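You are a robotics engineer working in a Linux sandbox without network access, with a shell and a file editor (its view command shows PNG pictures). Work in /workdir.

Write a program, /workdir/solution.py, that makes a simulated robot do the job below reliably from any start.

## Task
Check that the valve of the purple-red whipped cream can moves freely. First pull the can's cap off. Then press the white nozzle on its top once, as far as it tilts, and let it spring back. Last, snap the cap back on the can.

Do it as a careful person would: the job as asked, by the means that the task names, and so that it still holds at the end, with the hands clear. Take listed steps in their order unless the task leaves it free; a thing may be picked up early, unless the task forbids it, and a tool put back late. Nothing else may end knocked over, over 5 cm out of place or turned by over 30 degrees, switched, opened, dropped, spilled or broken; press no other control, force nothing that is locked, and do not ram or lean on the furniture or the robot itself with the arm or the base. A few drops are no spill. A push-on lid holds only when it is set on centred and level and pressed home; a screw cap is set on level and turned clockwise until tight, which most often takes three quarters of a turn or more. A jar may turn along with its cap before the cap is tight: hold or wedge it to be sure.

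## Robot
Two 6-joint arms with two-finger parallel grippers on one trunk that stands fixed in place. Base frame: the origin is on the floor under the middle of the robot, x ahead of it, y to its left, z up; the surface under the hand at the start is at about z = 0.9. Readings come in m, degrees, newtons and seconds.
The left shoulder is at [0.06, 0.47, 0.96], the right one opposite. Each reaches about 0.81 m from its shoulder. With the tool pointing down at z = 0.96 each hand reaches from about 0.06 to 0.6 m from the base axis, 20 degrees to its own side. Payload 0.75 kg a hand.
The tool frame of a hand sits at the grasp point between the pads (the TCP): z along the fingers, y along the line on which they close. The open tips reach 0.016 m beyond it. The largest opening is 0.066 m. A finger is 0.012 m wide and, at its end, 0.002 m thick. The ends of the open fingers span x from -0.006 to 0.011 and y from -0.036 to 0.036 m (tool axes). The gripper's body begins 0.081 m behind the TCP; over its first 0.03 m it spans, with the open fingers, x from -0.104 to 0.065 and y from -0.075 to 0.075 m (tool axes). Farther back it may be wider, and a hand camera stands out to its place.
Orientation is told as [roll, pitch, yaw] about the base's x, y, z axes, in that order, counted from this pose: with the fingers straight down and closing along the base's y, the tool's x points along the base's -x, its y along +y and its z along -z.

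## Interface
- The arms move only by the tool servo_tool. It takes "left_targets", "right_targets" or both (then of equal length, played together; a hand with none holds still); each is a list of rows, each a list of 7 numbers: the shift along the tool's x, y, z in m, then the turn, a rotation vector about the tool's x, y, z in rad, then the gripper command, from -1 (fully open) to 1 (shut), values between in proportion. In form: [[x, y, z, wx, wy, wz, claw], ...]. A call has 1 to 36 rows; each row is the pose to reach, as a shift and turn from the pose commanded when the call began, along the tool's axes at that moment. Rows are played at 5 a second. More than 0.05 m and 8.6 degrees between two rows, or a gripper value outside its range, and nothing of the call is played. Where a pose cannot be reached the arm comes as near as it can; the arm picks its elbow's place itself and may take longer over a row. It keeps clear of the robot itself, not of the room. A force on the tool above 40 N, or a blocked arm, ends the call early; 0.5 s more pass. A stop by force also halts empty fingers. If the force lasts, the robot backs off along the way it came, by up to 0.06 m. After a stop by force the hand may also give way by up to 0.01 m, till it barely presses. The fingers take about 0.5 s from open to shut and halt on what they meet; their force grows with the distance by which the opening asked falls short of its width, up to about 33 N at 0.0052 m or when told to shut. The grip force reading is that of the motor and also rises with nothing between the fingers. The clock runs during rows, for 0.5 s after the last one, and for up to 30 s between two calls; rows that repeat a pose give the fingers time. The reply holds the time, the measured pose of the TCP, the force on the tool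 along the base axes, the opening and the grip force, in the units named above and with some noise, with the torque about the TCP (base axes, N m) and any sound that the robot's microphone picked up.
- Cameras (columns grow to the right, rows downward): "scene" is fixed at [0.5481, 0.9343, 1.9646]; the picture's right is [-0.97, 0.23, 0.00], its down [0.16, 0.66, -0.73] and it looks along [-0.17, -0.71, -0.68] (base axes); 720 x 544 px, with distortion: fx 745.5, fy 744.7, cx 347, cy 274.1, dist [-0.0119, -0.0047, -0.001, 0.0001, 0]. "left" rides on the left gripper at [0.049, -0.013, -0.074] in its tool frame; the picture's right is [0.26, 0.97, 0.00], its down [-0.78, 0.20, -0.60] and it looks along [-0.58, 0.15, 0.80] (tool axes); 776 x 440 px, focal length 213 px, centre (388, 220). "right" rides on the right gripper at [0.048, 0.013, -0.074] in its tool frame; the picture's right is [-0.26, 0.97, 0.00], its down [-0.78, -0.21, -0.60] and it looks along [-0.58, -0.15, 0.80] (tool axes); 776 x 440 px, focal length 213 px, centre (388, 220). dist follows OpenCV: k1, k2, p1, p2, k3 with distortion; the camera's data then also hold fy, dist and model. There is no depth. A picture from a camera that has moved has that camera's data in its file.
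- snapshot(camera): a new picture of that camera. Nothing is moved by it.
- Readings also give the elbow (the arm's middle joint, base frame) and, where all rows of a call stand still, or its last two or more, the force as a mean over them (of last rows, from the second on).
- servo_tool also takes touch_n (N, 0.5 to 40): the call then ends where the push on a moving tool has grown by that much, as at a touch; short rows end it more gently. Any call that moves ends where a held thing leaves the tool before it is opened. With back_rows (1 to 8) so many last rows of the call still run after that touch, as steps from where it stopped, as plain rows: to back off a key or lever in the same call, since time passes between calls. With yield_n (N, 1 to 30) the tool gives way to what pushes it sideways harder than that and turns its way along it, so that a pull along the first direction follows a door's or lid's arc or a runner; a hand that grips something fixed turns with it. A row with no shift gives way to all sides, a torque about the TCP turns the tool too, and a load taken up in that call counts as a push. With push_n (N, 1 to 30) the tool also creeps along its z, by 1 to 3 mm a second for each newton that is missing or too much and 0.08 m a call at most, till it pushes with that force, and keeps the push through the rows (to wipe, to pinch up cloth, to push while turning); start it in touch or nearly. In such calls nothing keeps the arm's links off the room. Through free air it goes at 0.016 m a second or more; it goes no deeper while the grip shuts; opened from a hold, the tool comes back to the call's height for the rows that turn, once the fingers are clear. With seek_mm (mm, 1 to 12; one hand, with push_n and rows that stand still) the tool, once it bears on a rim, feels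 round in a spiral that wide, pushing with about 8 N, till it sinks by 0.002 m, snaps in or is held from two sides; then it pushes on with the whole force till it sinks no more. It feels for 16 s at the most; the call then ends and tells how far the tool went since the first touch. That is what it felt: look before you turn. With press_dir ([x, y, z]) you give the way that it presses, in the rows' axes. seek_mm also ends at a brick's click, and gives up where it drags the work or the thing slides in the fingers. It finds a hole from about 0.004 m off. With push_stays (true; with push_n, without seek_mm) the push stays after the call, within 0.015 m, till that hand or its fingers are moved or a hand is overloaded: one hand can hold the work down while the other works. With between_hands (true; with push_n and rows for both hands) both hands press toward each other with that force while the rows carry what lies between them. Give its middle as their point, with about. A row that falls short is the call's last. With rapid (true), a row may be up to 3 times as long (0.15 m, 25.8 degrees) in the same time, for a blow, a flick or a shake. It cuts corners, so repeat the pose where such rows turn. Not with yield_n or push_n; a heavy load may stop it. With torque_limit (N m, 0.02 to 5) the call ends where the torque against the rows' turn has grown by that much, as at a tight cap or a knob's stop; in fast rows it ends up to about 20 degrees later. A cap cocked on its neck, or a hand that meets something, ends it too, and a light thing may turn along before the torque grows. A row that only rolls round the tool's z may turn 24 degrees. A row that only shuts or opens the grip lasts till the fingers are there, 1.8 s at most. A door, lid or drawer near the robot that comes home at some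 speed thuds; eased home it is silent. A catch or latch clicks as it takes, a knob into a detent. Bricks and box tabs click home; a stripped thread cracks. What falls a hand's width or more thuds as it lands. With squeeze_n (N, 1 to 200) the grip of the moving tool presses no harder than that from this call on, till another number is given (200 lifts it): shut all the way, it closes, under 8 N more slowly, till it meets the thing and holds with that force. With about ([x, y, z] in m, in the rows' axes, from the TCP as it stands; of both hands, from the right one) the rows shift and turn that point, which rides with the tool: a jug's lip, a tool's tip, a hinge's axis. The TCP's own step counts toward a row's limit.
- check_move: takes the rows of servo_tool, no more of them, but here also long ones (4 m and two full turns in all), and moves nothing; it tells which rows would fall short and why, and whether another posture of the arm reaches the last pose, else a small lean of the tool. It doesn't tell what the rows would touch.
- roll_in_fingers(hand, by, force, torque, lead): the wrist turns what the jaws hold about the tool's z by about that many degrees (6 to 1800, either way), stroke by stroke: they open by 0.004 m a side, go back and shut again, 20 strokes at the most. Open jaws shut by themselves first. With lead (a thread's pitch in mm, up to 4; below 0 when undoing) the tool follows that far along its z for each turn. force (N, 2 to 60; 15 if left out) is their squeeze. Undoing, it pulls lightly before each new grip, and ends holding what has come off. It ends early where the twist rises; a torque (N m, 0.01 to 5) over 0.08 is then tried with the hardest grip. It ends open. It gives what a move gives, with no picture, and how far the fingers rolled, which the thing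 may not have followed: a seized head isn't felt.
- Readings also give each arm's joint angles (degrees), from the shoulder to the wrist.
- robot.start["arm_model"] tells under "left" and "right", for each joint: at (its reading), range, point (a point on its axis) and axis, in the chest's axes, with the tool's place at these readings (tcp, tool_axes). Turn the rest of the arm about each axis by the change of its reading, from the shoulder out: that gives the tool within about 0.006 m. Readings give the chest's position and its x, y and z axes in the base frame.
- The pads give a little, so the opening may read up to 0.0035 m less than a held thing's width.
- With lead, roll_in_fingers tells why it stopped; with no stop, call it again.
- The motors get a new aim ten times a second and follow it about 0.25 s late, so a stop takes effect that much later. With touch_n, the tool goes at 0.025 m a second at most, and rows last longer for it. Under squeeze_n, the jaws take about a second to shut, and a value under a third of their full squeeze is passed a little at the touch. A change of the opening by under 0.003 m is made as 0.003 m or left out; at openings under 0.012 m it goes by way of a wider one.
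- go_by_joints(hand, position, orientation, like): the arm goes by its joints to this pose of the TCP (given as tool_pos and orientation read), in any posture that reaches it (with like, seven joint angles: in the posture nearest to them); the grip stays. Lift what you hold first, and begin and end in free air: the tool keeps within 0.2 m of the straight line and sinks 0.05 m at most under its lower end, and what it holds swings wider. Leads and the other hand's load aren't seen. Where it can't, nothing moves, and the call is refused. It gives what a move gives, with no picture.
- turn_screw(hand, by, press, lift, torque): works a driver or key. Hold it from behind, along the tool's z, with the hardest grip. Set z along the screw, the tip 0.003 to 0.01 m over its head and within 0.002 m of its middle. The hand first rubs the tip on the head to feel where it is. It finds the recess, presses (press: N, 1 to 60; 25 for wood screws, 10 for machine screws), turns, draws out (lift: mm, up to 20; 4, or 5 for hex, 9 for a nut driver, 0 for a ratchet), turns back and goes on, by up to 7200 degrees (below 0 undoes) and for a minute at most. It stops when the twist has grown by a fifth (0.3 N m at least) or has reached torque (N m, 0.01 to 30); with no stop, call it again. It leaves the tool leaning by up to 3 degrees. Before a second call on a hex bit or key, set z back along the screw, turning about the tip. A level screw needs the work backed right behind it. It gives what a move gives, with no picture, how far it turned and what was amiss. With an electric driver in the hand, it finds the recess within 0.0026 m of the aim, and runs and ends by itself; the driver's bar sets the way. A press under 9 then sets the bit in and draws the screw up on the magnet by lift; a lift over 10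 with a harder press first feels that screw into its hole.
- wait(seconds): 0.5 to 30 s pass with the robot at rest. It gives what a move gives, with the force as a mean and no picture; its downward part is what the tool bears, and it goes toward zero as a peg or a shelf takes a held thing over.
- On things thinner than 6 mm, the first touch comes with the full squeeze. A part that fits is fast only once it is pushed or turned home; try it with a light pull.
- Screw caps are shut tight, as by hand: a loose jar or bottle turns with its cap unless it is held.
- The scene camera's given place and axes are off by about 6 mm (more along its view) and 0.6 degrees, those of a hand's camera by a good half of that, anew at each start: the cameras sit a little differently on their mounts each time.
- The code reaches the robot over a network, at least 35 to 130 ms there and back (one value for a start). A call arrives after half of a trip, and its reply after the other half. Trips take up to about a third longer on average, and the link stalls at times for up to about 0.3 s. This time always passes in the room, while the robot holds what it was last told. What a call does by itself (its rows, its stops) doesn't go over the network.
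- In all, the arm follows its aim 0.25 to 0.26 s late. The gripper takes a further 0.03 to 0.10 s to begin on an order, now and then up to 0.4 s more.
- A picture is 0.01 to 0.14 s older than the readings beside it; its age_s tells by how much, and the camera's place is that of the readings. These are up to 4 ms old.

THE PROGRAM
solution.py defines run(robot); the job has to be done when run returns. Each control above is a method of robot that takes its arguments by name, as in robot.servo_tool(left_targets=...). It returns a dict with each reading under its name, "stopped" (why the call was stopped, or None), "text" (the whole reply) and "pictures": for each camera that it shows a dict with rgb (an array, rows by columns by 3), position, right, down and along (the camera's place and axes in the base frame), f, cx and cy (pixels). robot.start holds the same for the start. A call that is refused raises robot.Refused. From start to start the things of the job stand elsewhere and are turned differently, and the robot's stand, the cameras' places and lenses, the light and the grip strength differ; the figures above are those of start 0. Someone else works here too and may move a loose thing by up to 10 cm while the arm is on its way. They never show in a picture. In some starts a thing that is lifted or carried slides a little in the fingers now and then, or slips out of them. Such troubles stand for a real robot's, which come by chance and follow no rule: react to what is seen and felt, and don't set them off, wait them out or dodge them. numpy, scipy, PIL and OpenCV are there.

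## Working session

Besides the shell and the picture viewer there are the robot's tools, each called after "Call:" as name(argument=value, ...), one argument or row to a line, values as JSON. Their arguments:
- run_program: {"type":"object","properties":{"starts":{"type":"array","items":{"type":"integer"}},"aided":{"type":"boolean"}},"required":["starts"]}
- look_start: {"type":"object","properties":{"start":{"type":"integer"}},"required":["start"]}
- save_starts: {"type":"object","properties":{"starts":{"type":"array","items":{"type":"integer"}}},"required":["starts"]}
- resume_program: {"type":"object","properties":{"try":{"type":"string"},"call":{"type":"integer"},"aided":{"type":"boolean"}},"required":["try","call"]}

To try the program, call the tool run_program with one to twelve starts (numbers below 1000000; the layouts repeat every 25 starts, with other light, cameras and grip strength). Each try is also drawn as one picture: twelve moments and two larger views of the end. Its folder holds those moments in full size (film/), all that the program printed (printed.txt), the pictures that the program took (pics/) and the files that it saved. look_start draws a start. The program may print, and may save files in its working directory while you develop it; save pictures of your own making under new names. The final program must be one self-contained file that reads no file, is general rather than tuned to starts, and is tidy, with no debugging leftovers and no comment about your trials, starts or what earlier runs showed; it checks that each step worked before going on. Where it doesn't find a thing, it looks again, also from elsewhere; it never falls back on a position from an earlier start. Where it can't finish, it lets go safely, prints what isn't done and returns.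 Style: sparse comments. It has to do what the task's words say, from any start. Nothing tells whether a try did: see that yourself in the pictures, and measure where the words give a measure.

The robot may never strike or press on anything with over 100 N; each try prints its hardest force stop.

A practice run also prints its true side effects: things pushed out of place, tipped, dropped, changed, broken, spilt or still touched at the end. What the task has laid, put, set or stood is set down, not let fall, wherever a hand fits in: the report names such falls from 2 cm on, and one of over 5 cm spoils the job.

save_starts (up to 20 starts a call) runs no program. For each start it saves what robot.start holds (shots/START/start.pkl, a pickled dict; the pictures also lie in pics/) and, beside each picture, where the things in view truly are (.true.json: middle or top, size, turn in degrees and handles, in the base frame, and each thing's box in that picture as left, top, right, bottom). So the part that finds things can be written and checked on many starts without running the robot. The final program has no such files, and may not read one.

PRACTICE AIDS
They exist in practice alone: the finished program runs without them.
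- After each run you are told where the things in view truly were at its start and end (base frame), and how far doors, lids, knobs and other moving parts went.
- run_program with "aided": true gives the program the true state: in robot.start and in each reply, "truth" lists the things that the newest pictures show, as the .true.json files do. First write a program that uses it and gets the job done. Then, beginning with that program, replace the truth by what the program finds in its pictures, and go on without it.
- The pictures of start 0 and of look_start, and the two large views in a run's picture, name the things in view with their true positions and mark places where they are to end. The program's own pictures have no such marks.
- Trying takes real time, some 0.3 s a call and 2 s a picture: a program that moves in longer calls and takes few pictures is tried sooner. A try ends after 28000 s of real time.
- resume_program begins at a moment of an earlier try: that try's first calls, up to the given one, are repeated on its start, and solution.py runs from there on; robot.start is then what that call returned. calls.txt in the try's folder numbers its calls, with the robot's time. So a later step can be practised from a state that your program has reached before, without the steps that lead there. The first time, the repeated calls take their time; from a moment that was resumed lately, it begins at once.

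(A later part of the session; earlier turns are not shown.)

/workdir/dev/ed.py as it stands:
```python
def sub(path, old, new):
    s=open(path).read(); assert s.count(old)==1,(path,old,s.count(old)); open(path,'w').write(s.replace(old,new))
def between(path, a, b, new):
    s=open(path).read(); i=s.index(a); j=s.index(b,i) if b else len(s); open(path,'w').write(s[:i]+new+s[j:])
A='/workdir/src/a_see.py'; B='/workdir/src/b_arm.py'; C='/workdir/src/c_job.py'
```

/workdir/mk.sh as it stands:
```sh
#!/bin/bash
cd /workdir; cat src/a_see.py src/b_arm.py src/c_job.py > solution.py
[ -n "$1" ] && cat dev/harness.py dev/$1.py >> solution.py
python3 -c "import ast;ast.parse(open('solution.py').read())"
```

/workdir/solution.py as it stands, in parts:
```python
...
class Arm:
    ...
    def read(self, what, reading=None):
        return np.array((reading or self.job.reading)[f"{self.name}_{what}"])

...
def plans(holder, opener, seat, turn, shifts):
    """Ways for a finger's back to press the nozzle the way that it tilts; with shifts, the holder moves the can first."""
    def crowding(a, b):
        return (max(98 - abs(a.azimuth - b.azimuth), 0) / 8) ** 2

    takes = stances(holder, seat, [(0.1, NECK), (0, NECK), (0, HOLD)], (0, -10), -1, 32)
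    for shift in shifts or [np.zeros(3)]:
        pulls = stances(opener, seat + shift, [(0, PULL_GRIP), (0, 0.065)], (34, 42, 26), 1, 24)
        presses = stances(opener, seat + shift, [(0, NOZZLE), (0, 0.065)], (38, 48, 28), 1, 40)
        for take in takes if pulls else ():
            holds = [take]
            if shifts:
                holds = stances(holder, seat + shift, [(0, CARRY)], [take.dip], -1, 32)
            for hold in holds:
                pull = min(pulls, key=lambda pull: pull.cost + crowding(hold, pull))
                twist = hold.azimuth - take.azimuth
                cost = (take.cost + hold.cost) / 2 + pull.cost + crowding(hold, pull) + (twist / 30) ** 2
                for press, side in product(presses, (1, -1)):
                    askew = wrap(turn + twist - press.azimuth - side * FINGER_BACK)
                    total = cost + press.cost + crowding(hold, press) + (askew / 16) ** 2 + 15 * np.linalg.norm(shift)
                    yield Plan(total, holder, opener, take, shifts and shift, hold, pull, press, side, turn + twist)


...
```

```bash
cd /workdir && python3 - <<'E'
exec(open('/workdir/dev/ed.py').read())
sub(C,'"""Ways for a finger\'s back to press the nozzle the way that it tilts; with shifts, the holder moves the can first."""','"""Stances in which a finger\'s back presses the nozzle the way it tilts; with shifts, the can is moved first."""')
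E
./mk.sh; awk 'length>120' solution.py; sed -n '/^class Job/,$p' solution.py
```

```text
class Job:
    STEPS = ("pull the cap off", "press the nozzle", "snap the cap back on")

    def __init__(self, robot):
        self.robot, self.reading = robot, robot.start
        self.failures = (Trouble, robot.Refused)
        self.arms = [Arm(self, name) for name in ("left", "right")]
        self.plan = self.holder = self.opener = None
        self.anchor = self.origin = self.nearest = self.cap = self.trouble = None
        self.opened, self.pressed, self.capped = False, False, True

    def call(self, name, **arguments):
        self.reading = getattr(self.robot, name)(**arguments)
        if self.reading["stopped"]:
            for arm in self.arms:
                arm.aim = arm.resting(arm.joints())
        for sound in self.sounds():
            self.capped = {"pop": False, "snap": True}.get(sound, self.capped)

    def sounds(self):
        return re.findall(r"[a-z]+", " ".join(re.findall(r"^heard(.*)", self.reading["text"], re.MULTILINE)))

    def picture(self, camera):
        return self.robot.snapshot(camera=camera)["pictures"][camera]

    def play(self, aims):
        """Send each arm's motors through its joint aims; False if the robot stopped them early."""
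        self.call("servo_tool", **{f"{arm.name}_targets": arm.rows(path) for arm, path in aims.items()})
        if not self.reading["stopped"]:
            for arm, path in aims.items():
                arm.aim = path[-1]
        if self.cap and self.opener.empty():
            self.cap = None
            raise Trouble("the cap has slipped out of the fingers")
        return not self.reading["stopped"]

    def ease(self, aims):
        count = max(len(arm.ramp(aim)) for arm, aim in aims.items())
        return self.play({arm: [*np.linspace(arm.aim, aim, count + 1)[1:], aim, aim] for arm, aim in aims.items()})

    def strain(self, joints, force, brace, driving=True):
        """The opener pushes with a force from these joint angles, while the holder braces the can with another."""
        return self.ease({self.opener: self.opener.leaning(joints, force, driving),
                          self.holder: self.holder.leaning(self.anchor, brace, driving=False)})

    def spot_can(self):
        """Roughly where the can stands: by the scene camera, or else by the hands' cameras turned this way and that."""
        middle = Place(np.array([0.5, 0, COUNTER + SEAT]), UP)
        rough, score = search(View(self.picture("scene")), CAPPED_CAN.probes, middle, (0.35, 0.45, 0))
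        for angle, arm in product((50, 25, 75), self.arms):
            if score > 0.45:
                return rough
            azimuth = -angle * np.sign(arm.points[0, 1])
            arm.travel(arm.points[0] + 0.33 * heading(azimuth) + 0.22 * UP, pointing(azimuth, 52), 1)
            rough, score = search(arm.view(), CAPPED_CAN.probes, middle, (0.35, 0.45, 0.025), (-4, 0, 4))
        raise Trouble("the can is nowhere to be seen")

    def survey(self):
        """Look at the can from close by with both hands; gives its seat and its turn."""
        rough = self.spot_can()
        self.nearest = min(self.nearest or np.inf, rough.seat[0] - 0.03)
        for arm in self.arms:
            arm.can, arm.azimuth, arm.dip, arm.looks = rough, bearing(rough.seat - arm.points[0]), 46, []
            arm.travel(*arm.beside(0.16, 0.06), 1)
        sightings = []
        for arm in self.arms:
            picture = self.picture(arm.name)
            shots = self.robot.start["pictures"][arm.name], self.robot.start
            arm.mount = mount_error([(View(p), *arm.read_pose(r), 0.066) for p, r in (shots, (picture, self.reading))])
            place = locate(arm.view(picture), CAPPED_CAN, rough, (0.13, 0.13, 0.05), (-9, -4.5, 0, 4.5, 9))
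            if place is None:
                raise Trouble("the can isn't where it was")
            arm.can = place
            arm.calibrate()
            sightings.append((arm.view(picture), arm.can))
        seat = np.mean([place.seat for _, place in sightings], 0)
        scene = View(self.picture("scene"))
        place = locate(scene, CAPPED_CAN, Place(seat, UP), (0.06, 0.06, 0.012), lean=0.003)
        return seat, label_turn(sightings + [(scene, place)] * (place is not None))

    def take_can(self):
        plan = self.plan = make_plan(self.arms, *self.survey(), self.nearest)
        holder, opener = self.holder, self.opener = plan.holder, plan.opener
        _, holder.azimuth, holder.dip = plan.take
        _, opener.azimuth, opener.dip = plan.pull
        moving = plan.shift is not None
        position, rotation = opener.beside(0.1, PULL_GRIP + 0.016)
        opener.travel(position + (plan.shift if moving else 0), rotation, 1)
        holder.travel(*holder.beside(0.1, NECK), -1)
        for arm in (opener, holder):
            arm.track(CAPPED_CAN, 0.037)
            arm.calibrate()
        holder.close_in(0.045, NECK, free=True)
        if min(arm.drift for arm in self.arms) > 0.015:
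            raise Trouble("the can has been moved")
        holder.move(*holder.beside(0, CARRY if moving else HOLD), pace=0.006, trims=1)
        self.grip_can()
        if moving:
            position, rotation = self.origin = holder.pose()
            twist = Rotation.from_euler("z", plan.hold.azimuth - plan.take.azimuth, degrees=True).as_matrix()
            self.carry(position + plan.shift, twist @ rotation)
        self.anchor = holder.joints()
        self.ease({holder: holder.leaning(self.anchor, -16 * UP, driving=False)})

    def grip_can(self):
        self.holder.grip(1)
        self.check_can()

    def check_can(self):
        if self.holder.read("opening") < 0.057:
            raise Trouble("the can isn't between the fingers")

    def carry(self, goal, turned):
        """Carry the can just clear of the counter till the holder has this pose, gripping anew if it slips."""
        holder = self.holder
        start = holder.pose()
        try:
            for _ in range(4):
                position, rotation = holder.pose()
                try:
                    holder.move(position + 0.02 * UP, rotation, pace=0.006, trims=1)
                    holder.move(goal + 0.014 * UP, turned, pace=0.008, trims=1)
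                    return holder.move(goal - 0.004 * UP, turned, pace=0.004)
                except Stopped:
                    holder.grip(-1)
                    position, rotation = holder.pose()
                    holder.move(np.r_[position[:2], goal[2]], rotation, pace=0.005, trims=1)
                    self.grip_can()
            raise Trouble("the can keeps slipping")
        finally:
            position, rotation = holder.pose()
            holder.azimuth += wrap(bearing(rotation[:, 2]) - bearing(start[1][:, 2]))
            for arm in self.arms:
                arm.can = Place(arm.can.seat + (position - start[0]) * [1, 1, 0], arm.can.axis)

    def put_back(self):
        self.holder.relax()
        self.carry(*self.origin)

    def let_go(self):
        """Take both hands away, with the cap on the can and the can back where it was taken from."""
        if self.cap and not self.capped:
            self.attempt(self.set_cap_on, 2, done=lambda: not self.cap)
        if self.opener:
            self.attempt(self.opener.back_off, 2)
            if self.origin:
                self.attempt(self.put_back, 2)
            self.attempt(self.holder.back_off, 2)
        self.holder = self.opener = self.anchor = self.origin = self.cap = None

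    def find_cap(self):
        """A cap that has slipped out can be taken again if it has come down on the can."""
        opener = self.opener
        opener.back_off()
        for back, height in ((0.11, 0.05), (0.07, 0.025)):
            opener.move(*opener.beside(back, height))
            place = locate(opener.view(), LONE_CAP, opener.can, 0.015)
            if place is not None and np.linalg.norm(place.seat - opener.can.seat) < 0.012:
                return
        raise Lost("the cap has fallen down")

    def take_cap(self, back, height):
        opener = self.opener
        if opener.empty():
            self.find_cap()
            back = 0.04
        opener.track(CAPPED_CAN, 0.025)
        opener.close_in(back, height, free=False)
        if not 0.029 < opener.grip(1) < 0.039:
            opener.grip(-1)
            raise Trouble("the cap isn't between the fingers")
        opener.glance(CAPPED_CAN, 0.007)
        self.cap = into(opener.pose(), opener.can)

    def leave_cap(self):
        self.opener.grip(-1, weight=6)
        self.opener.relax()
        self.cap = None

    def tug(self, forces):
        """Pull ever harder, till the cap comes off or the fingers slide up it."""
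        opener = self.opener
        joints, start = opener.joints(), opener.pose()[0]
        for force in forces:
            stopped = not self.strain(joints, force * opener.can.axis, -max(force + 2, 16) * UP)
            if stopped or not self.capped or (opener.pose()[0] - start)[2] > 0.008:
                break
        self.call("wait", seconds=0.5)
        if self.capped:
            self.check_cap(with_can=True)
            self.capped = self.cap_miss()[2] < 0.004

    def pull_cap(self):
        for back, lower in ((0.04, 0), (0, 0.002), (0, 0.004)):
            self.take_cap(back, PULL_GRIP - lower)
            self.tug((8, 12, 16, 20, 24, 28))
            if not self.capped:
                return
            self.leave_cap()
        raise Trouble("the cap doesn't come off")

    def check_cap(self, with_can=False):
        """See how the cap sits in the fingers now."""
        opener = self.opener
        view = opener.view()
        place = locate(view, LONE_CAP, out_of(opener.pose(), self.cap), 0.019, lean=0.1)
        if place is not None:
            self.cap = into(opener.pose(), place)
        if with_can:
            opener.can = locate(view, OPEN_CAN, opener.can, 0.012) or opener.can

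    def cap_pose(self, height):
        """The pose that holds the cap level, that high over its seat."""
        can, rotation = self.opener.can, self.opener.beside(0, 0)[1]
        rotation = swing(rotation @ self.cap.axis, can.axis) @ rotation
        return can.seat + height * can.axis - rotation @ self.cap.seat, rotation

    def cap_miss(self):
        return out_of(self.opener.pose(), self.cap).seat - self.opener.can.seat

    def raise_cap(self):
        """Go straight up till the cap and the fingers can pass over the nozzle."""
        opener = self.opener
        for _ in range(3):
            position, rotation = opener.pose()
            short = OVER_NOZZLE - min(self.cap_miss()[2], (position - opener.can.seat)[2] - 0.012)
            if short < 0.006:
                return
            opener.move(position + short * UP, rotation)
            self.check_cap()

    def finger_back(self):
        return FINGERTIP + [0, self.plan.side * (self.opener.read("opening") / 2 + 0.0076), -0.015]

    def nozzle_pose(self, gap, height=NOZZLE):
        """The pose with the finger's back that far from the nozzle."""
        can, plan = self.opener.can, self.plan
        level = swing(UP, can.axis)
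        rotation = level @ pointing(plan.press.azimuth, plan.press.dip, -plan.side * 18)
        way = level @ heading(plan.press.azimuth + plan.side * FINGER_BACK)
        return can.seat + height * can.axis - (NOZZLE_RADIUS + gap) * way - rotation @ self.finger_back(), rotation

    def past_touch(self):
        """How far the finger's back is from where it first touches the nozzle."""
        (position, rotation), (touch, turned) = self.opener.pose(), self.nozzle_pose(0)
        return position - touch + (rotation - turned) @ self.finger_back()

    def tilt_nozzle(self):
        """Push ever harder, with the holder pushing back, till the nozzle is at its stop."""
        opener, holder = self.opener, self.holder
        way, anchor, before = heading(self.plan.turn), holder.forward(self.anchor)[0], opener.joints()
        off = self.past_touch()
        line, steer, steady = (off - way * (off @ way)) * [1, 1, 0], np.zeros(3), np.zeros(3)
        depths, clicked = [-1, -1], 10
        for force in range(2, 35, 2):
            # The big joints' friction counts toward the force limit, so the last of the push is left to the others.
            driving = Arm.NIMBLE if force > 10 else True
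            if force <= 12:
                base = opener.joints()
            stray = line + way * (off @ way) - off
            steer = np.clip(steer + 600 * stray, -2 - 0.25 * force, 2 + 0.25 * force)
            steady += 1500 * (anchor - holder.pose()[0])
            push = force * (way - 0.2 * UP) + steer
            brace = (steady - 0.8 * push) * [1, 1, 0]
            brace = brace * min(1, 26 / np.linalg.norm(brace)) - 16 * UP
            stopped = not self.strain(opener.nudged(base, opener.pose()[0] + stray, driving), push, brace, driving)
            if "click" in self.sounds() and not self.pressed:
                self.pressed, clicked = True, force
            opener.glance(OPEN_CAN, 0.007)
            off = self.past_touch()
            depths.append(off @ way)
            stalled = (self.pressed or depths[-1] > 0.006) and depths[-1] - depths[-3] < 0.0003
            if stopped or depths[-1] > 0.018 or (stalled and force > 2 * clicked):
                break
        # A click can go unheard, but a finger that came to rest this deep has tilted the nozzle.
        self.pressed = self.pressed or 0.006 < max(depths) < 0.013
        self.strain(before, -way, -16 * UP, Arm.NIMBLE)

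    def press_nozzle(self):
        opener = self.opener
        self.check_can()
        if not self.cap:
            self.pull_cap()
        self.raise_cap()
        opener.move(*self.nozzle_pose(0.016, OVER_NOZZLE + 0.012))
        opener.move(*self.nozzle_pose(0.016, NOZZLE + 0.003))
        for gap, span in ((0.007, 0.025), (0.002, 0.015)):
            opener.glance(OPEN_CAN, span)
            opener.move(*self.nozzle_pose(gap), trims=1)
        self.tilt_nozzle()
        opener.move(*self.nozzle_pose(0.012))
        opener.glance(OPEN_CAN, 0.015)
        if not self.pressed:
            raise Trouble("the nozzle doesn't give")

    def lower_cap(self, heights=()):
        """Bring the cap down by these heights, looking after each, till it is centred just over its seat."""
        opener = self.opener
        for height in (*heights, 0.002, 0.002, 0.002, 0.002):
            miss = self.cap_miss()
            if np.linalg.norm(miss[:2]) < 0.0012 and 0 < miss[2] < 0.0035:
                return
            opener.move(*self.cap_pose(height), pace=0.008, trims=2 if height < 0.01 else 0)
            self.check_cap(with_can=True)

    def set_cap_on(self):
        self.raise_cap()
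        self.opener.move(*self.cap_pose(OVER_NOZZLE), trims=1)
        self.check_cap()
        self.lower_cap((0.02, 0.004))
        self.leave_cap()

    def push_home(self):
        opener = self.opener
        for force in (3, 8, 13, 18, 23, 27, 31):
            stopped = not self.strain(opener.joints(), -force * opener.can.axis, -10 * UP)
            if self.capped:
                return
            if stopped or np.linalg.norm(self.cap_miss()[:2]) > 0.003:
                break
        # A snap can go unheard, so try the cap with a light pull.
        self.capped = True
        self.tug((4, 7))

    def snap_cap(self):
        self.check_can()
        if self.cap:
            self.set_cap_on()
        if not self.capped:
            self.take_cap(0, PUSH_GRIP)
            self.check_cap(with_can=True)
            self.lower_cap()
            self.push_home()
            if self.capped:
                self.leave_cap()
        if not self.capped:
            raise Trouble("the cap doesn't snap on")

    def uncap(self):
        self.take_can()
        self.pull_cap()

    def attempt(self, step, tries, done=None, between=None):
        for _ in range(tries):
            try:
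                return step()
            except self.failures as trouble:
                self.trouble = trouble
            if done and done():
                return
            if between:
                between()

    def work(self):
        self.attempt(self.uncap, 6, done=lambda: not self.capped, between=self.let_go)
        self.opened = not self.capped
        if self.opened:
            self.attempt(self.press_nozzle, 3, done=lambda: self.pressed)
            self.attempt(self.snap_cap, 6, done=lambda: self.capped)

    def undone(self):
        done = self.opened, self.pressed, self.opened and self.capped
        return [step for step, done in zip(self.STEPS, done) if not done]


def run(robot):
    job = Job(robot)
    try:
        job.work()
    except Exception as trouble:
        job.trouble = trouble
    job.let_go()
    if job.undone():
        print(f"Not done: {', '.join(job.undone())} ({job.trouble}).")
```

View /workdir/runs/041_start53/film.png

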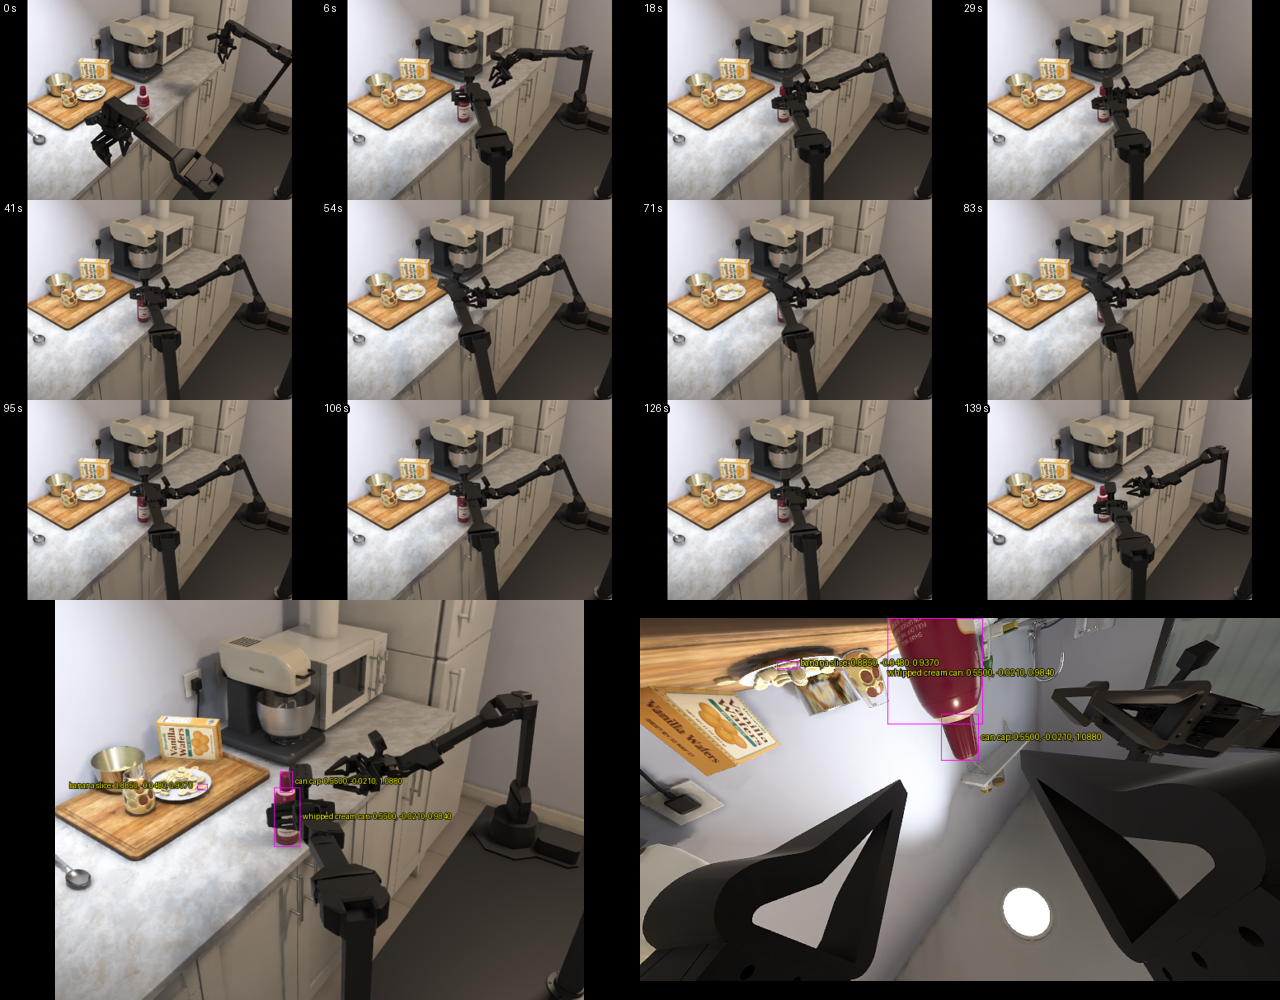

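```bash
cd /workdir && ./mk.sh && wc -l solution.py && cat solution.py | sed -n 1,420p
```

```text
1015 solution.py
"""Pull the cap off the whipped cream can, tilt its nozzle once, and snap the cap back on."""
import re
from collections import namedtuple
from itertools import permutations, product

import cv2
import numpy as np
from scipy.ndimage import map_coordinates
from scipy.optimize import least_squares
from scipy.spatial.transform import Rotation

UP = np.array([0.0, 0.0, 1.0])
HAND_DOWN = np.diag([-1.0, 1.0, -1.0])
COUNTER = 0.9
SEAT = 0.1645
FINGERTIP = np.array([0.0035, 0, 0.016])
PAD = np.array([0.002, 0, 0.007])

# Profiles as (radius, height), with heights counted from where the cap's rim sits.
BODY = np.array([(32.5, -160), (32.5, -34.5), (31.6, -26.5), (30.1, -19.5), (27.1, -12.5), (24.4, -8)]) / 1000
CAP = np.array([(17.2, 0), (15.1, 36), (14.1, 40.2), (12.8, 42), (6, 42.5), (0.5, 42.7)]) / 1000
# The pale labels, in degrees round the can from the side that the nozzle is pressed toward.
LABELS = ((105, 169), (211, 331))

Place = namedtuple("Place", "seat axis")
Shape = namedtuple("Shape", "probes edges")


class Trouble(Exception):
    pass


class Stopped(Trouble):
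    pass


class Lost(Exception):
    pass


def unit(v):
    return v / np.linalg.norm(v, axis=-1, keepdims=True)


def wrap(degrees):
    return (degrees + 180) % 360 - 180


def heading(degrees):
    angle = np.radians(degrees)
    return np.stack([np.cos(angle), np.sin(angle), 0 * angle], -1)


def bearing(v):
    return np.degrees(np.arctan2(v[1], v[0]))


def swing(a, b):
    """The shortest rotation that takes direction a to direction b."""
    normal = np.cross(a, b)
    sine = np.linalg.norm(normal)
    return Rotation.from_rotvec(normal * np.arctan2(sine, a @ b) / max(sine, 1e-9)).as_matrix()


def pointing(azimuth, dip, roll=0.0):
    upright = Rotation.from_euler("yz", [dip - 90, azimuth], degrees=True).as_matrix()
    return upright @ HAND_DOWN @ Rotation.from_euler("z", roll, degrees=True).as_matrix()


class View:
    def __init__(self, picture):
        u, _, v = np.linalg.svd(np.array([picture[key] for key in ("right", "down", "along")], float))
        self.axes, self.eye = u @ v, np.array(picture["position"])
        self.focal = np.array([picture["f"], picture.get("fy", picture["f"])])
        self.centre = np.array([picture["cx"], picture["cy"]])
        self.dist = np.array(picture.get("dist", np.zeros(5)), float)
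        self.rgb = np.asarray(picture["rgb"]).astype(np.float32)
        self.size = np.array(self.rgb.shape[1::-1])
        r, g, b = cv2.split(cv2.GaussianBlur(self.rgb, (0, 0), 0.8))
        hue = (b - g) / (np.abs(r - g) + 6)
        strength = np.clip(((r - g) / (r + g + 12) - 0.04) / 0.18, 0, 1)
        self.red = strength * np.clip(hue / 0.16 + 1, 0, 1) * (hue < 0.9)

    def project(self, points):
        local = (points - self.eye) @ self.axes.T
        xy = local[..., :2] / np.maximum(local[..., 2:], 1e-3)
        if self.dist.any():
            k1, k2, p1, p2, k3 = self.dist
            xy = np.clip(xy, -1.5, 1.5)
            rr = (xy * xy).sum(-1, keepdims=True)
            xy = xy * (1 + rr * (k1 + rr * (k2 + rr * k3)) + 2 * xy @ [[p2], [p1]]) + rr * [p2, p1]
        return xy * self.focal + self.centre

    def inside(self, pixels):
        return ((pixels > 4) & (pixels < self.size - 4)).all(-1)

    def across(self, points, tangents, normals):
        """Pixels of points on an edge, and the outward direction across the edge there."""
        pixels = self.project(points)
        out = unit(self.project(points + 1e-4 * unit(tangents)) - pixels + 1e-9)[:, ::-1] * [1, -1]
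        facing = ((self.project(points + 1e-4 * normals) - pixels) * out).sum(1)
        return pixels, out * np.where(facing < 0, -1, 1)[:, None]


def sample(image, pixels):
    if image.ndim == 3:
        return np.stack([sample(image[..., i], pixels) for i in range(3)], -1)
    return map_coordinates(image, [pixels[..., 1] - 0.5, pixels[..., 0] - 0.5], order=1, mode="nearest")


def lattice(span, step):
    span, step = np.broadcast_to(span, 3), np.broadcast_to(step, 3)
    ticks = [np.arange(-(s // d), s // d + 1) * d for s, d in zip(span, step)]
    return np.stack(np.meshgrid(*ticks), -1).reshape(-1, 3)


def finger_edges(opening):
    """Points, tangents and outward normals of the fingers' outline, in tool axes."""
    edges = []
    for side in (1, -1):
        for start, along, normal, length, count in (
            ((-0.005, 0, 0), (-0.38, 0.11 * side, -1), (-1, 0, 0), 0.04, 12),
            ((0.005, 0.0003 * side, 0), (0.19, 0.44 * side, -1), (0, side, 0), 0.034, 12),
            ((-0.006, 0, 0), (1, 0, 0), (0, 0, 1), 0.009, 4),
        ):
            tip = FINGERTIP + [0, side * opening / 2, 0] + start
            edges += [(tip + d * np.array(along), along, normal) for d in np.linspace(0.003, length, count)]
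    return np.array(edges, float).transpose(1, 0, 2)


def mount_error(shots):
    """How far a hand camera sits from its given place, in its own axes, by the outline of the fingers."""
    best = np.zeros(3)
    for span, step, blur in ((0.0121, 0.001, 1.8), (0.00101, 0.00025, 0.7)):
        shifts = best + lattice(np.array([1, 1, 2]) * span, np.array([1, 1, 2]) * step)
        score = -0.05 * ((shifts / [0.01, 0.01, 0.02]) ** 2).sum(1)
        for view, position, rotation, opening in shots:
            points, tangents, normals = finger_edges(opening) @ rotation.T
            out = view.across(points + position, tangents, normals)[1] * blur
            grey = cv2.GaussianBlur(np.sqrt(view.rgb.mean(2)), (0, 0), blur / 2)
            pixels = view.project(points + position - (shifts @ view.axes)[:, None])
            rise = sample(grey, pixels + out) - sample(grey, pixels - out)
            score += np.sqrt(np.maximum(rise, -0.4 * rise)).mean(1)
        best = shifts[np.argmax(score)]
    return best


def stations(profile, count):
    """Radius, height and outward normal at points spread along a profile."""
    at = (np.arange(count) + 0.5) / count * (len(profile) - 1)
    i = at.astype(int)
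    along = profile[i + 1] - profile[i]
    return np.c_[profile[i] + along * (at - i)[:, None], unit(along)[:, ::-1] * [1, -1]]


def facing(eye, place):
    """The eye's distance from the axis and height along it, and the directions toward it and to the side."""
    height = (eye - place.seat) @ place.axis
    toward = eye - place.seat - np.multiply.outer(height, place.axis)
    return np.linalg.norm(toward, axis=-1), height, unit(toward), np.cross(place.axis, unit(toward))


def flanks(eye, place, profile, count):
    distance, height, toward, side = facing(eye, place)
    r, z, nr, nz = np.tile(stations(profile, count), (2, 1)).T
    angle = np.arccos(np.clip((nr * r + nz * (z - height)) / (nr * distance), -1, 1)) * np.repeat([1, -1], count)
    out = np.outer(np.cos(angle), toward) + np.outer(np.sin(angle), side)
    points = place.seat + out * r[:, None] + np.outer(z, place.axis)
    normals = out * nr[:, None] + np.outer(nz, place.axis)
    return points, np.cross(normals, points - eye), normals


def hoop(eye, place, ring, sign, count):
    toward, side = facing(eye, place)[2:]
    angle = np.radians(np.linspace(-60, 60, count))
    out = np.outer(np.cos(angle), toward) + np.outer(np.sin(angle), side)
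    points = place.seat + out * ring[0] + place.axis * ring[1]
    return points, np.cross(place.axis, out), np.tile(sign * place.axis, (count, 1))


def crown(eye, place, profile, count):
    toward, side = facing(eye, place)[2:]
    sight = unit(place.seat + place.axis * profile[-1, 1] - eye)
    angle = np.radians(np.linspace(-60, 60, count))
    normals = np.outer(np.cos(angle), np.cross(side, sight)) + np.outer(np.sin(angle), side)
    r, z = stations(profile, 24)[:, :2].T
    for _ in range(2):
        out = unit(normals - np.outer(normals @ place.axis, place.axis) - 1e-6 * toward)
        rays = place.seat + out[:, None] * r[:, None] + np.outer(z, place.axis) - eye
        rays = rays[np.arange(count), np.argmax((rays * normals[:, None]).sum(2) / (rays @ sight), 1)]
        normals = unit(normals - unit(rays) * (normals * unit(rays)).sum(1)[:, None])
    return eye + rays, np.cross(normals, rays), normals


def body_edges(eye, place):
    return [flanks(eye, place, BODY[:2], 30), flanks(eye, place, BODY[1:], 20), hoop(eye, place, BODY[-1], 1, 30)]


def cap_edges(eye, place):
    return [flanks(eye, place, CAP[:2], 20), crown(eye, place, CAP[1:], 14), hoop(eye, place, CAP[0], -1, 20)]


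def can_edges(eye, place):
    return body_edges(eye, place) + cap_edges(eye, place)


def edge_offsets(view, pixels, out, reach):
    """How far outward of each pixel the red ends, and how clear that edge is."""
    steps = np.arange(-reach - 3, reach + 3.1, 0.5)
    line = pixels[:, None] + out[:, None] * steps[:, None]
    colour = sum(sample(view.rgb, line + a * (out[:, ::-1] * [1, -1])[:, None]) for a in (-1, 0, 1)) / 3
    red = sample(view.red, line)
    jump = np.linalg.norm(colour[:, 7:-5] + colour[:, 8:-4] - colour[:, 5:-7] - colour[:, 4:-8], axis=2) / 2
    drop = np.maximum(red[:, :-12], red[:, 3:-9]) - np.maximum(red[:, 12:], red[:, 10:-2])
    steps = steps[6:-6]
    score = np.sqrt(jump) * np.clip(drop + (0.5 if reach < 5 else 0.2), 0, 1) * (1 - 0.4 * (steps / reach) ** 2)
    rows = np.arange(len(pixels))[:, None]
    peak = np.clip(np.argmax(score, 1), 1, len(steps) - 2)
    for _ in range(3):
        peak = np.clip(peak + np.argmax(jump[rows, peak[:, None] + [-1, 0, 1]], 1) - 1, 1, len(steps) - 2)
    a, b, c = jump[rows, peak[:, None] + [-1, 0, 1]].T
    offsets = steps[peak] + 0.25 * np.clip((c - a) / np.maximum(2 * b - a - c, 1e-3), -1, 1)
    found = (score.max(1) > 1) & (b > 8) & (b >= a) & (b >= c) & view.inside(pixels + out * offsets[:, None])
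    return offsets, found * np.sqrt(np.minimum(b / 50, 1))


def fit(view, edges, guess, lean):
    """The place whose outline best matches the picture, and the share of that outline that is matched."""
    place = guess
    prior = np.diag(1 / np.array([0.02, 0.02, 0.02, lean, lean]) ** 2)
    for reach in (10, 6, 4, 3, 3):
        points, tangents, normals = (np.vstack(part) for part in zip(*edges(view.eye, place)))
        pixels, out = view.across(points, tangents, normals)
        offsets, found = edge_offsets(view, pixels, out, reach)
        hinges = np.array(facing(view.eye, place)[2:])
        moves = [*np.eye(3), *(np.cross(hinge, points - place.seat) for hinge in hinges)]
        slopes = np.stack([((view.project(points + 1e-5 * m) - pixels) * out).sum(1) / 1e-5 for m in moves], 1)
        back = np.r_[guess.seat - place.seat, hinges @ np.cross(place.axis, guess.axis)]
        change = np.zeros(5)
        for width in np.geomspace(reach, max(reach / 5, 0.5), 6):
            weighted = slopes.T * found / (1 + ((offsets - slopes @ change) / width) ** 2) ** 2
            change = np.linalg.solve(weighted @ slopes + prior, weighted @ offsets + prior @ back)
        place = Place(place.seat + change[:3], unit(place.axis + np.cross(change[3:] @ hinges, place.axis)))
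    matched = found / (1 + (offsets - slopes @ change) ** 4)
    return place, matched.sum() / max(view.inside(pixels).sum(), len(pixels) / 3)


def patch(profile, count, weight, angles=(-55, -25, 0, 25, 55), margin=0.0):
    """Probes (toward the eye, sideways, up, weight) at these angles round a profile."""
    r, z = stations(profile, count)[:, :2].T + [[margin], [0]]
    share = np.full(count, weight / count / len(angles))
    return np.vstack([np.c_[r * x, r * y, z, share] for x, y, _ in heading(np.array(angles))])


def border(profile, count, weight):
    return np.vstack([patch(profile, count, weight * share, (-77, 77), margin)
                      for margin, share in ((-0.0025, 1), (0.0025, -0.5), (0.007, -0.5))])


SHOULDER = np.vstack([(BODY[0, 0], -0.058), BODY[2:-1]])
BODY_PROBES = np.vstack([patch(SHOULDER, 6, 0.4), border(SHOULDER, 6, 0.35), border(BODY[:2], 8, 0.25),
                         patch(np.array([BODY[-1], CAP[0]]), 1, -0.2)])
CAP_PROBES = np.vstack([patch(CAP[:2], 5, 0.5), border(CAP[:3], 6, 0.5), patch(CAP[-3:] + [0, 0.006], 2, -0.2)])
CAPPED_CAN = Shape(np.vstack([BODY_PROBES * [1, 1, 1, 0.65], CAP_PROBES * [1, 1, 1, 0.35]]), can_edges)
OPEN_CAN = Shape(BODY_PROBES, body_edges)
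LONE_CAP = Shape(CAP_PROBES, cap_edges)


def search(view, probes, guess, span, leans=(0,)):
    """The place within span of the guess where the picture's red best fills the probes, and its score."""
    red = np.pad(cv2.GaussianBlur(view.red, (0, 0), 1.0), 1)
    core = probes[probes[:, 3] > 0, 2][:5]
    found = []

    def redness(points):
        pixels = np.clip(view.project(points) + 1, 0, view.size + 1).astype(int)
        return red[pixels[..., 1], pixels[..., 0]]

    for lean in leans:
        seat, reach = guess.seat, np.array(span)
        axis = unit(guess.axis + np.radians(lean) * facing(view.eye, guess)[3])
        for step in (0.006, 0.003, 0.0015):
            seats = seat + lattice(reach, step)
            likely = sum(redness(seats + axis * z) for z in core) + 0.05 * np.cos(np.arange(len(seats)))
            seats = seats[np.argsort(-likely)[:6000]]
            toward, side = facing(view.eye, Place(seats, axis))[2:]
            frames = np.stack([toward, side, np.broadcast_to(axis, side.shape)], 1)
            score = redness(seats[:, None] + probes[:, :3] @ frames) @ probes[:, 3]
            score -= 0.02 * (((seats - guess.seat) / np.maximum(span, 0.02)) ** 2).sum(1)
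            seat, reach = seats[np.argmax(score)], np.minimum(reach, 2.01 * step)
        found.append((Place(seat, axis), score.max()))
    return max(found, key=lambda pair: pair[1])


def locate(view, shape, guess, span, leans=(0,), lean=0.015):
    """Where a shape stands near the guess, or None."""
    rough, score = search(view, shape.probes, guess, span, leans)
    # Glossy flanks look pale, so the red alone makes the can seem farther away than it is.
    starts = [Place(rough.seat + (view.eye - rough.seat) * nearer, rough.axis) for nearer in (0, 0.05, 0.1)]
    place, match = max((fit(view, shape.edges, start, lean) for start in [*starts, guess]), key=lambda pair: pair[1])
    return place if match > (0.35 if score > 0.4 else 0.6) else None


def label_turn(sightings):
    """The bearing of the side that the nozzle is to be pressed toward, read from the labels."""
    angles = np.arange(0, 360, 3.0)
    pale = np.zeros(len(angles))
    for view, place in sightings:
        out = heading(angles) @ swing(UP, place.axis).T
        points = place.seat + out * BODY[0, 0] + np.linspace(-0.118, -0.064, 10)[:, None, None] * place.axis
        pixels = view.project(points)
        seen = view.inside(pixels) * np.clip(out @ facing(view.eye, place)[2] - 0.35, 0, 0.3)
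        red = sample(view.red, pixels)
        pale += (seen * ((1 - red) * np.clip(sample(view.rgb[..., 1], pixels) / 40 - 1, 0, 1) - red)).sum(0)
    label = sum((angles > low) & (angles < high) for low, high in LABELS) * 2 - 1
    score = np.array([pale @ np.roll(label, i) for i in range(len(angles))])
    weights = np.exp(score - score.max())
    best = angles[np.argmax(score)]
    return bearing((weights * (np.abs(wrap(angles - best)) < 30)) @ heading(angles))


def into(pose, place):
    return Place((place.seat - pose[0]) @ pose[1], place.axis @ pose[1])


def out_of(pose, place):
    return Place(pose[0] + pose[1] @ place.seat, pose[1] @ place.axis)


class Arm:
    """One arm: its kinematics, its friction, and what its camera has seen of the can."""

    JOINTS = [0, 1, 3, 4, 5, 6]
    SLACK = np.radians([0.3, 1.8, 0.65, 0.4, 0.4, 0.4])
    STILL = np.radians([0.04, 0.06, 0.06, 0.2, 0.15, 0.2])
    ZERO_SPREAD = np.radians([1.5, 0.7, 1.2, 3.5, 3.5, 3.5])
    STIFFNESS = np.array([160, 220, 360, 150, 170, 150])
    # The waist and the wrist, whose friction is small.
    NIMBLE = np.array([1, 0, 0, 1, 1, 1])

    def __init__(self, job, name):
        self.job, self.name = job, name
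        start = job.robot.start
        model, chest = start["arm_model"][name], np.array(start["chest axes"])
        self.home, self.limits = np.radians(model["at"])[self.JOINTS], np.radians(model["range"])[self.JOINTS].T
        self.points = np.array(model["point"])[self.JOINTS] @ chest + start["chest position"]
        self.hinges = unit(np.array(model["axis"])[self.JOINTS] @ chest)
        self.tcp = np.array(model["tcp"]) @ chest + start["chest position"]
        self.tool = Rotation.from_matrix((np.array(model["tool_axes"]) @ chest).T).as_matrix()
        self.zero, self.mount, self.looks, self.drift = np.zeros(6), np.zeros(3), [], 0.0
        self.lag, self.way, self.slack = np.zeros(6), np.ones(6), self.SLACK
        self.aim, self.claw = self.joints(), -1.0
        self.can = self.azimuth = self.dip = None

    def read(self, what, reading=None):
        return np.array((reading or self.job.reading)[f"{self.name}_{what}"])

    def read_pose(self, reading=None):
        turn = Rotation.from_euler("xyz", self.read("orientation", reading), degrees=True)
        return self.read("tool_pos", reading), turn.as_matrix() @ HAND_DOWN

    def joints(self):
        coarse = np.radians(self.read("joint angles"))[self.JOINTS]
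        fine = self.solve(*self.read_pose(), coarse - self.zero)
        return coarse if fine is None else fine + self.zero

    def pose(self):
        return self.forward(self.joints())[:2]

    def forward(self, joints):
        """The hand's true position, rotation and Jacobian at these joint readings."""
        turn, shift, points, hinges = np.eye(3), np.zeros(3), [], []
        steps = Rotation.from_rotvec(self.hinges * (joints + self.zero - self.home)[:, None]).as_matrix()
        for hinge, point, step in zip(self.hinges, self.points, steps):
            points.append(turn @ point + shift)
            hinges.append(turn @ hinge)
            shift, turn = shift + turn @ (point - step @ point), turn @ step
        position = turn @ self.tcp + shift
        return position, turn @ self.tool, np.hstack([np.cross(hinges, position - np.array(points)), hinges]).T

    def solve(self, position, rotation, joints):
        for _ in range(30):
            at, turned, jacobian = self.forward(joints)
            error = np.r_[position - at, Rotation.from_matrix(rotation @ turned.T).as_rotvec()]
            if np.abs(error).max() < 2e-5:
                return joints
            step = np.linalg.solve(jacobian.T @ jacobian + 1e-5 * np.eye(6), jacobian.T @ error)
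            joints = np.clip(joints + step * min(1, 0.4 / np.abs(step).max()), *self.limits)
        return None

    def reach(self, position, rotation, joints):
        joints = self.solve(position, rotation, joints)
        if joints is None:
            raise Trouble(f"the {self.name} hand can't reach that far")
        return joints

    def posture(self, position, rotation, wrist):
        """A first guess at the joints for a pose, with the elbow up and the wrist bent down (1) or up (-1)."""
        waist = bearing(position - 0.2 * rotation[:, 2] - self.points[0]) * self.hinges[0, 2]
        return np.radians([waist, 0, 110, 0, 35 * wrist, 0])

    def go(self, aim):
        before, (position, rotation, _) = self.joints(), self.forward(aim - self.zero)
        self.job.call("go_by_joints", hand=self.name, position=position.tolist(),
                      orientation=Rotation.from_matrix(rotation @ HAND_DOWN).as_euler("xyz", degrees=True).tolist(),
                      like=np.insert(np.degrees(aim), 2, 0).tolist())
        if self.job.reading["stopped"]:
            raise Stopped(f"the {self.name} hand met something")
        reached = self.joints()
        self.aim, self.lag, self.way = aim, aim - reached, np.where(reached < before, -1, 1)

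    def travel(self, position, rotation, wrist):
        aim = self.reach(position, rotation, self.posture(position, rotation, wrist))
        try:
            self.go(aim)
        except self.job.robot.Refused:
            self.go(0.75 * aim + 0.25 * self.joints())
            self.go(aim)

    def rows(self, aims):
```

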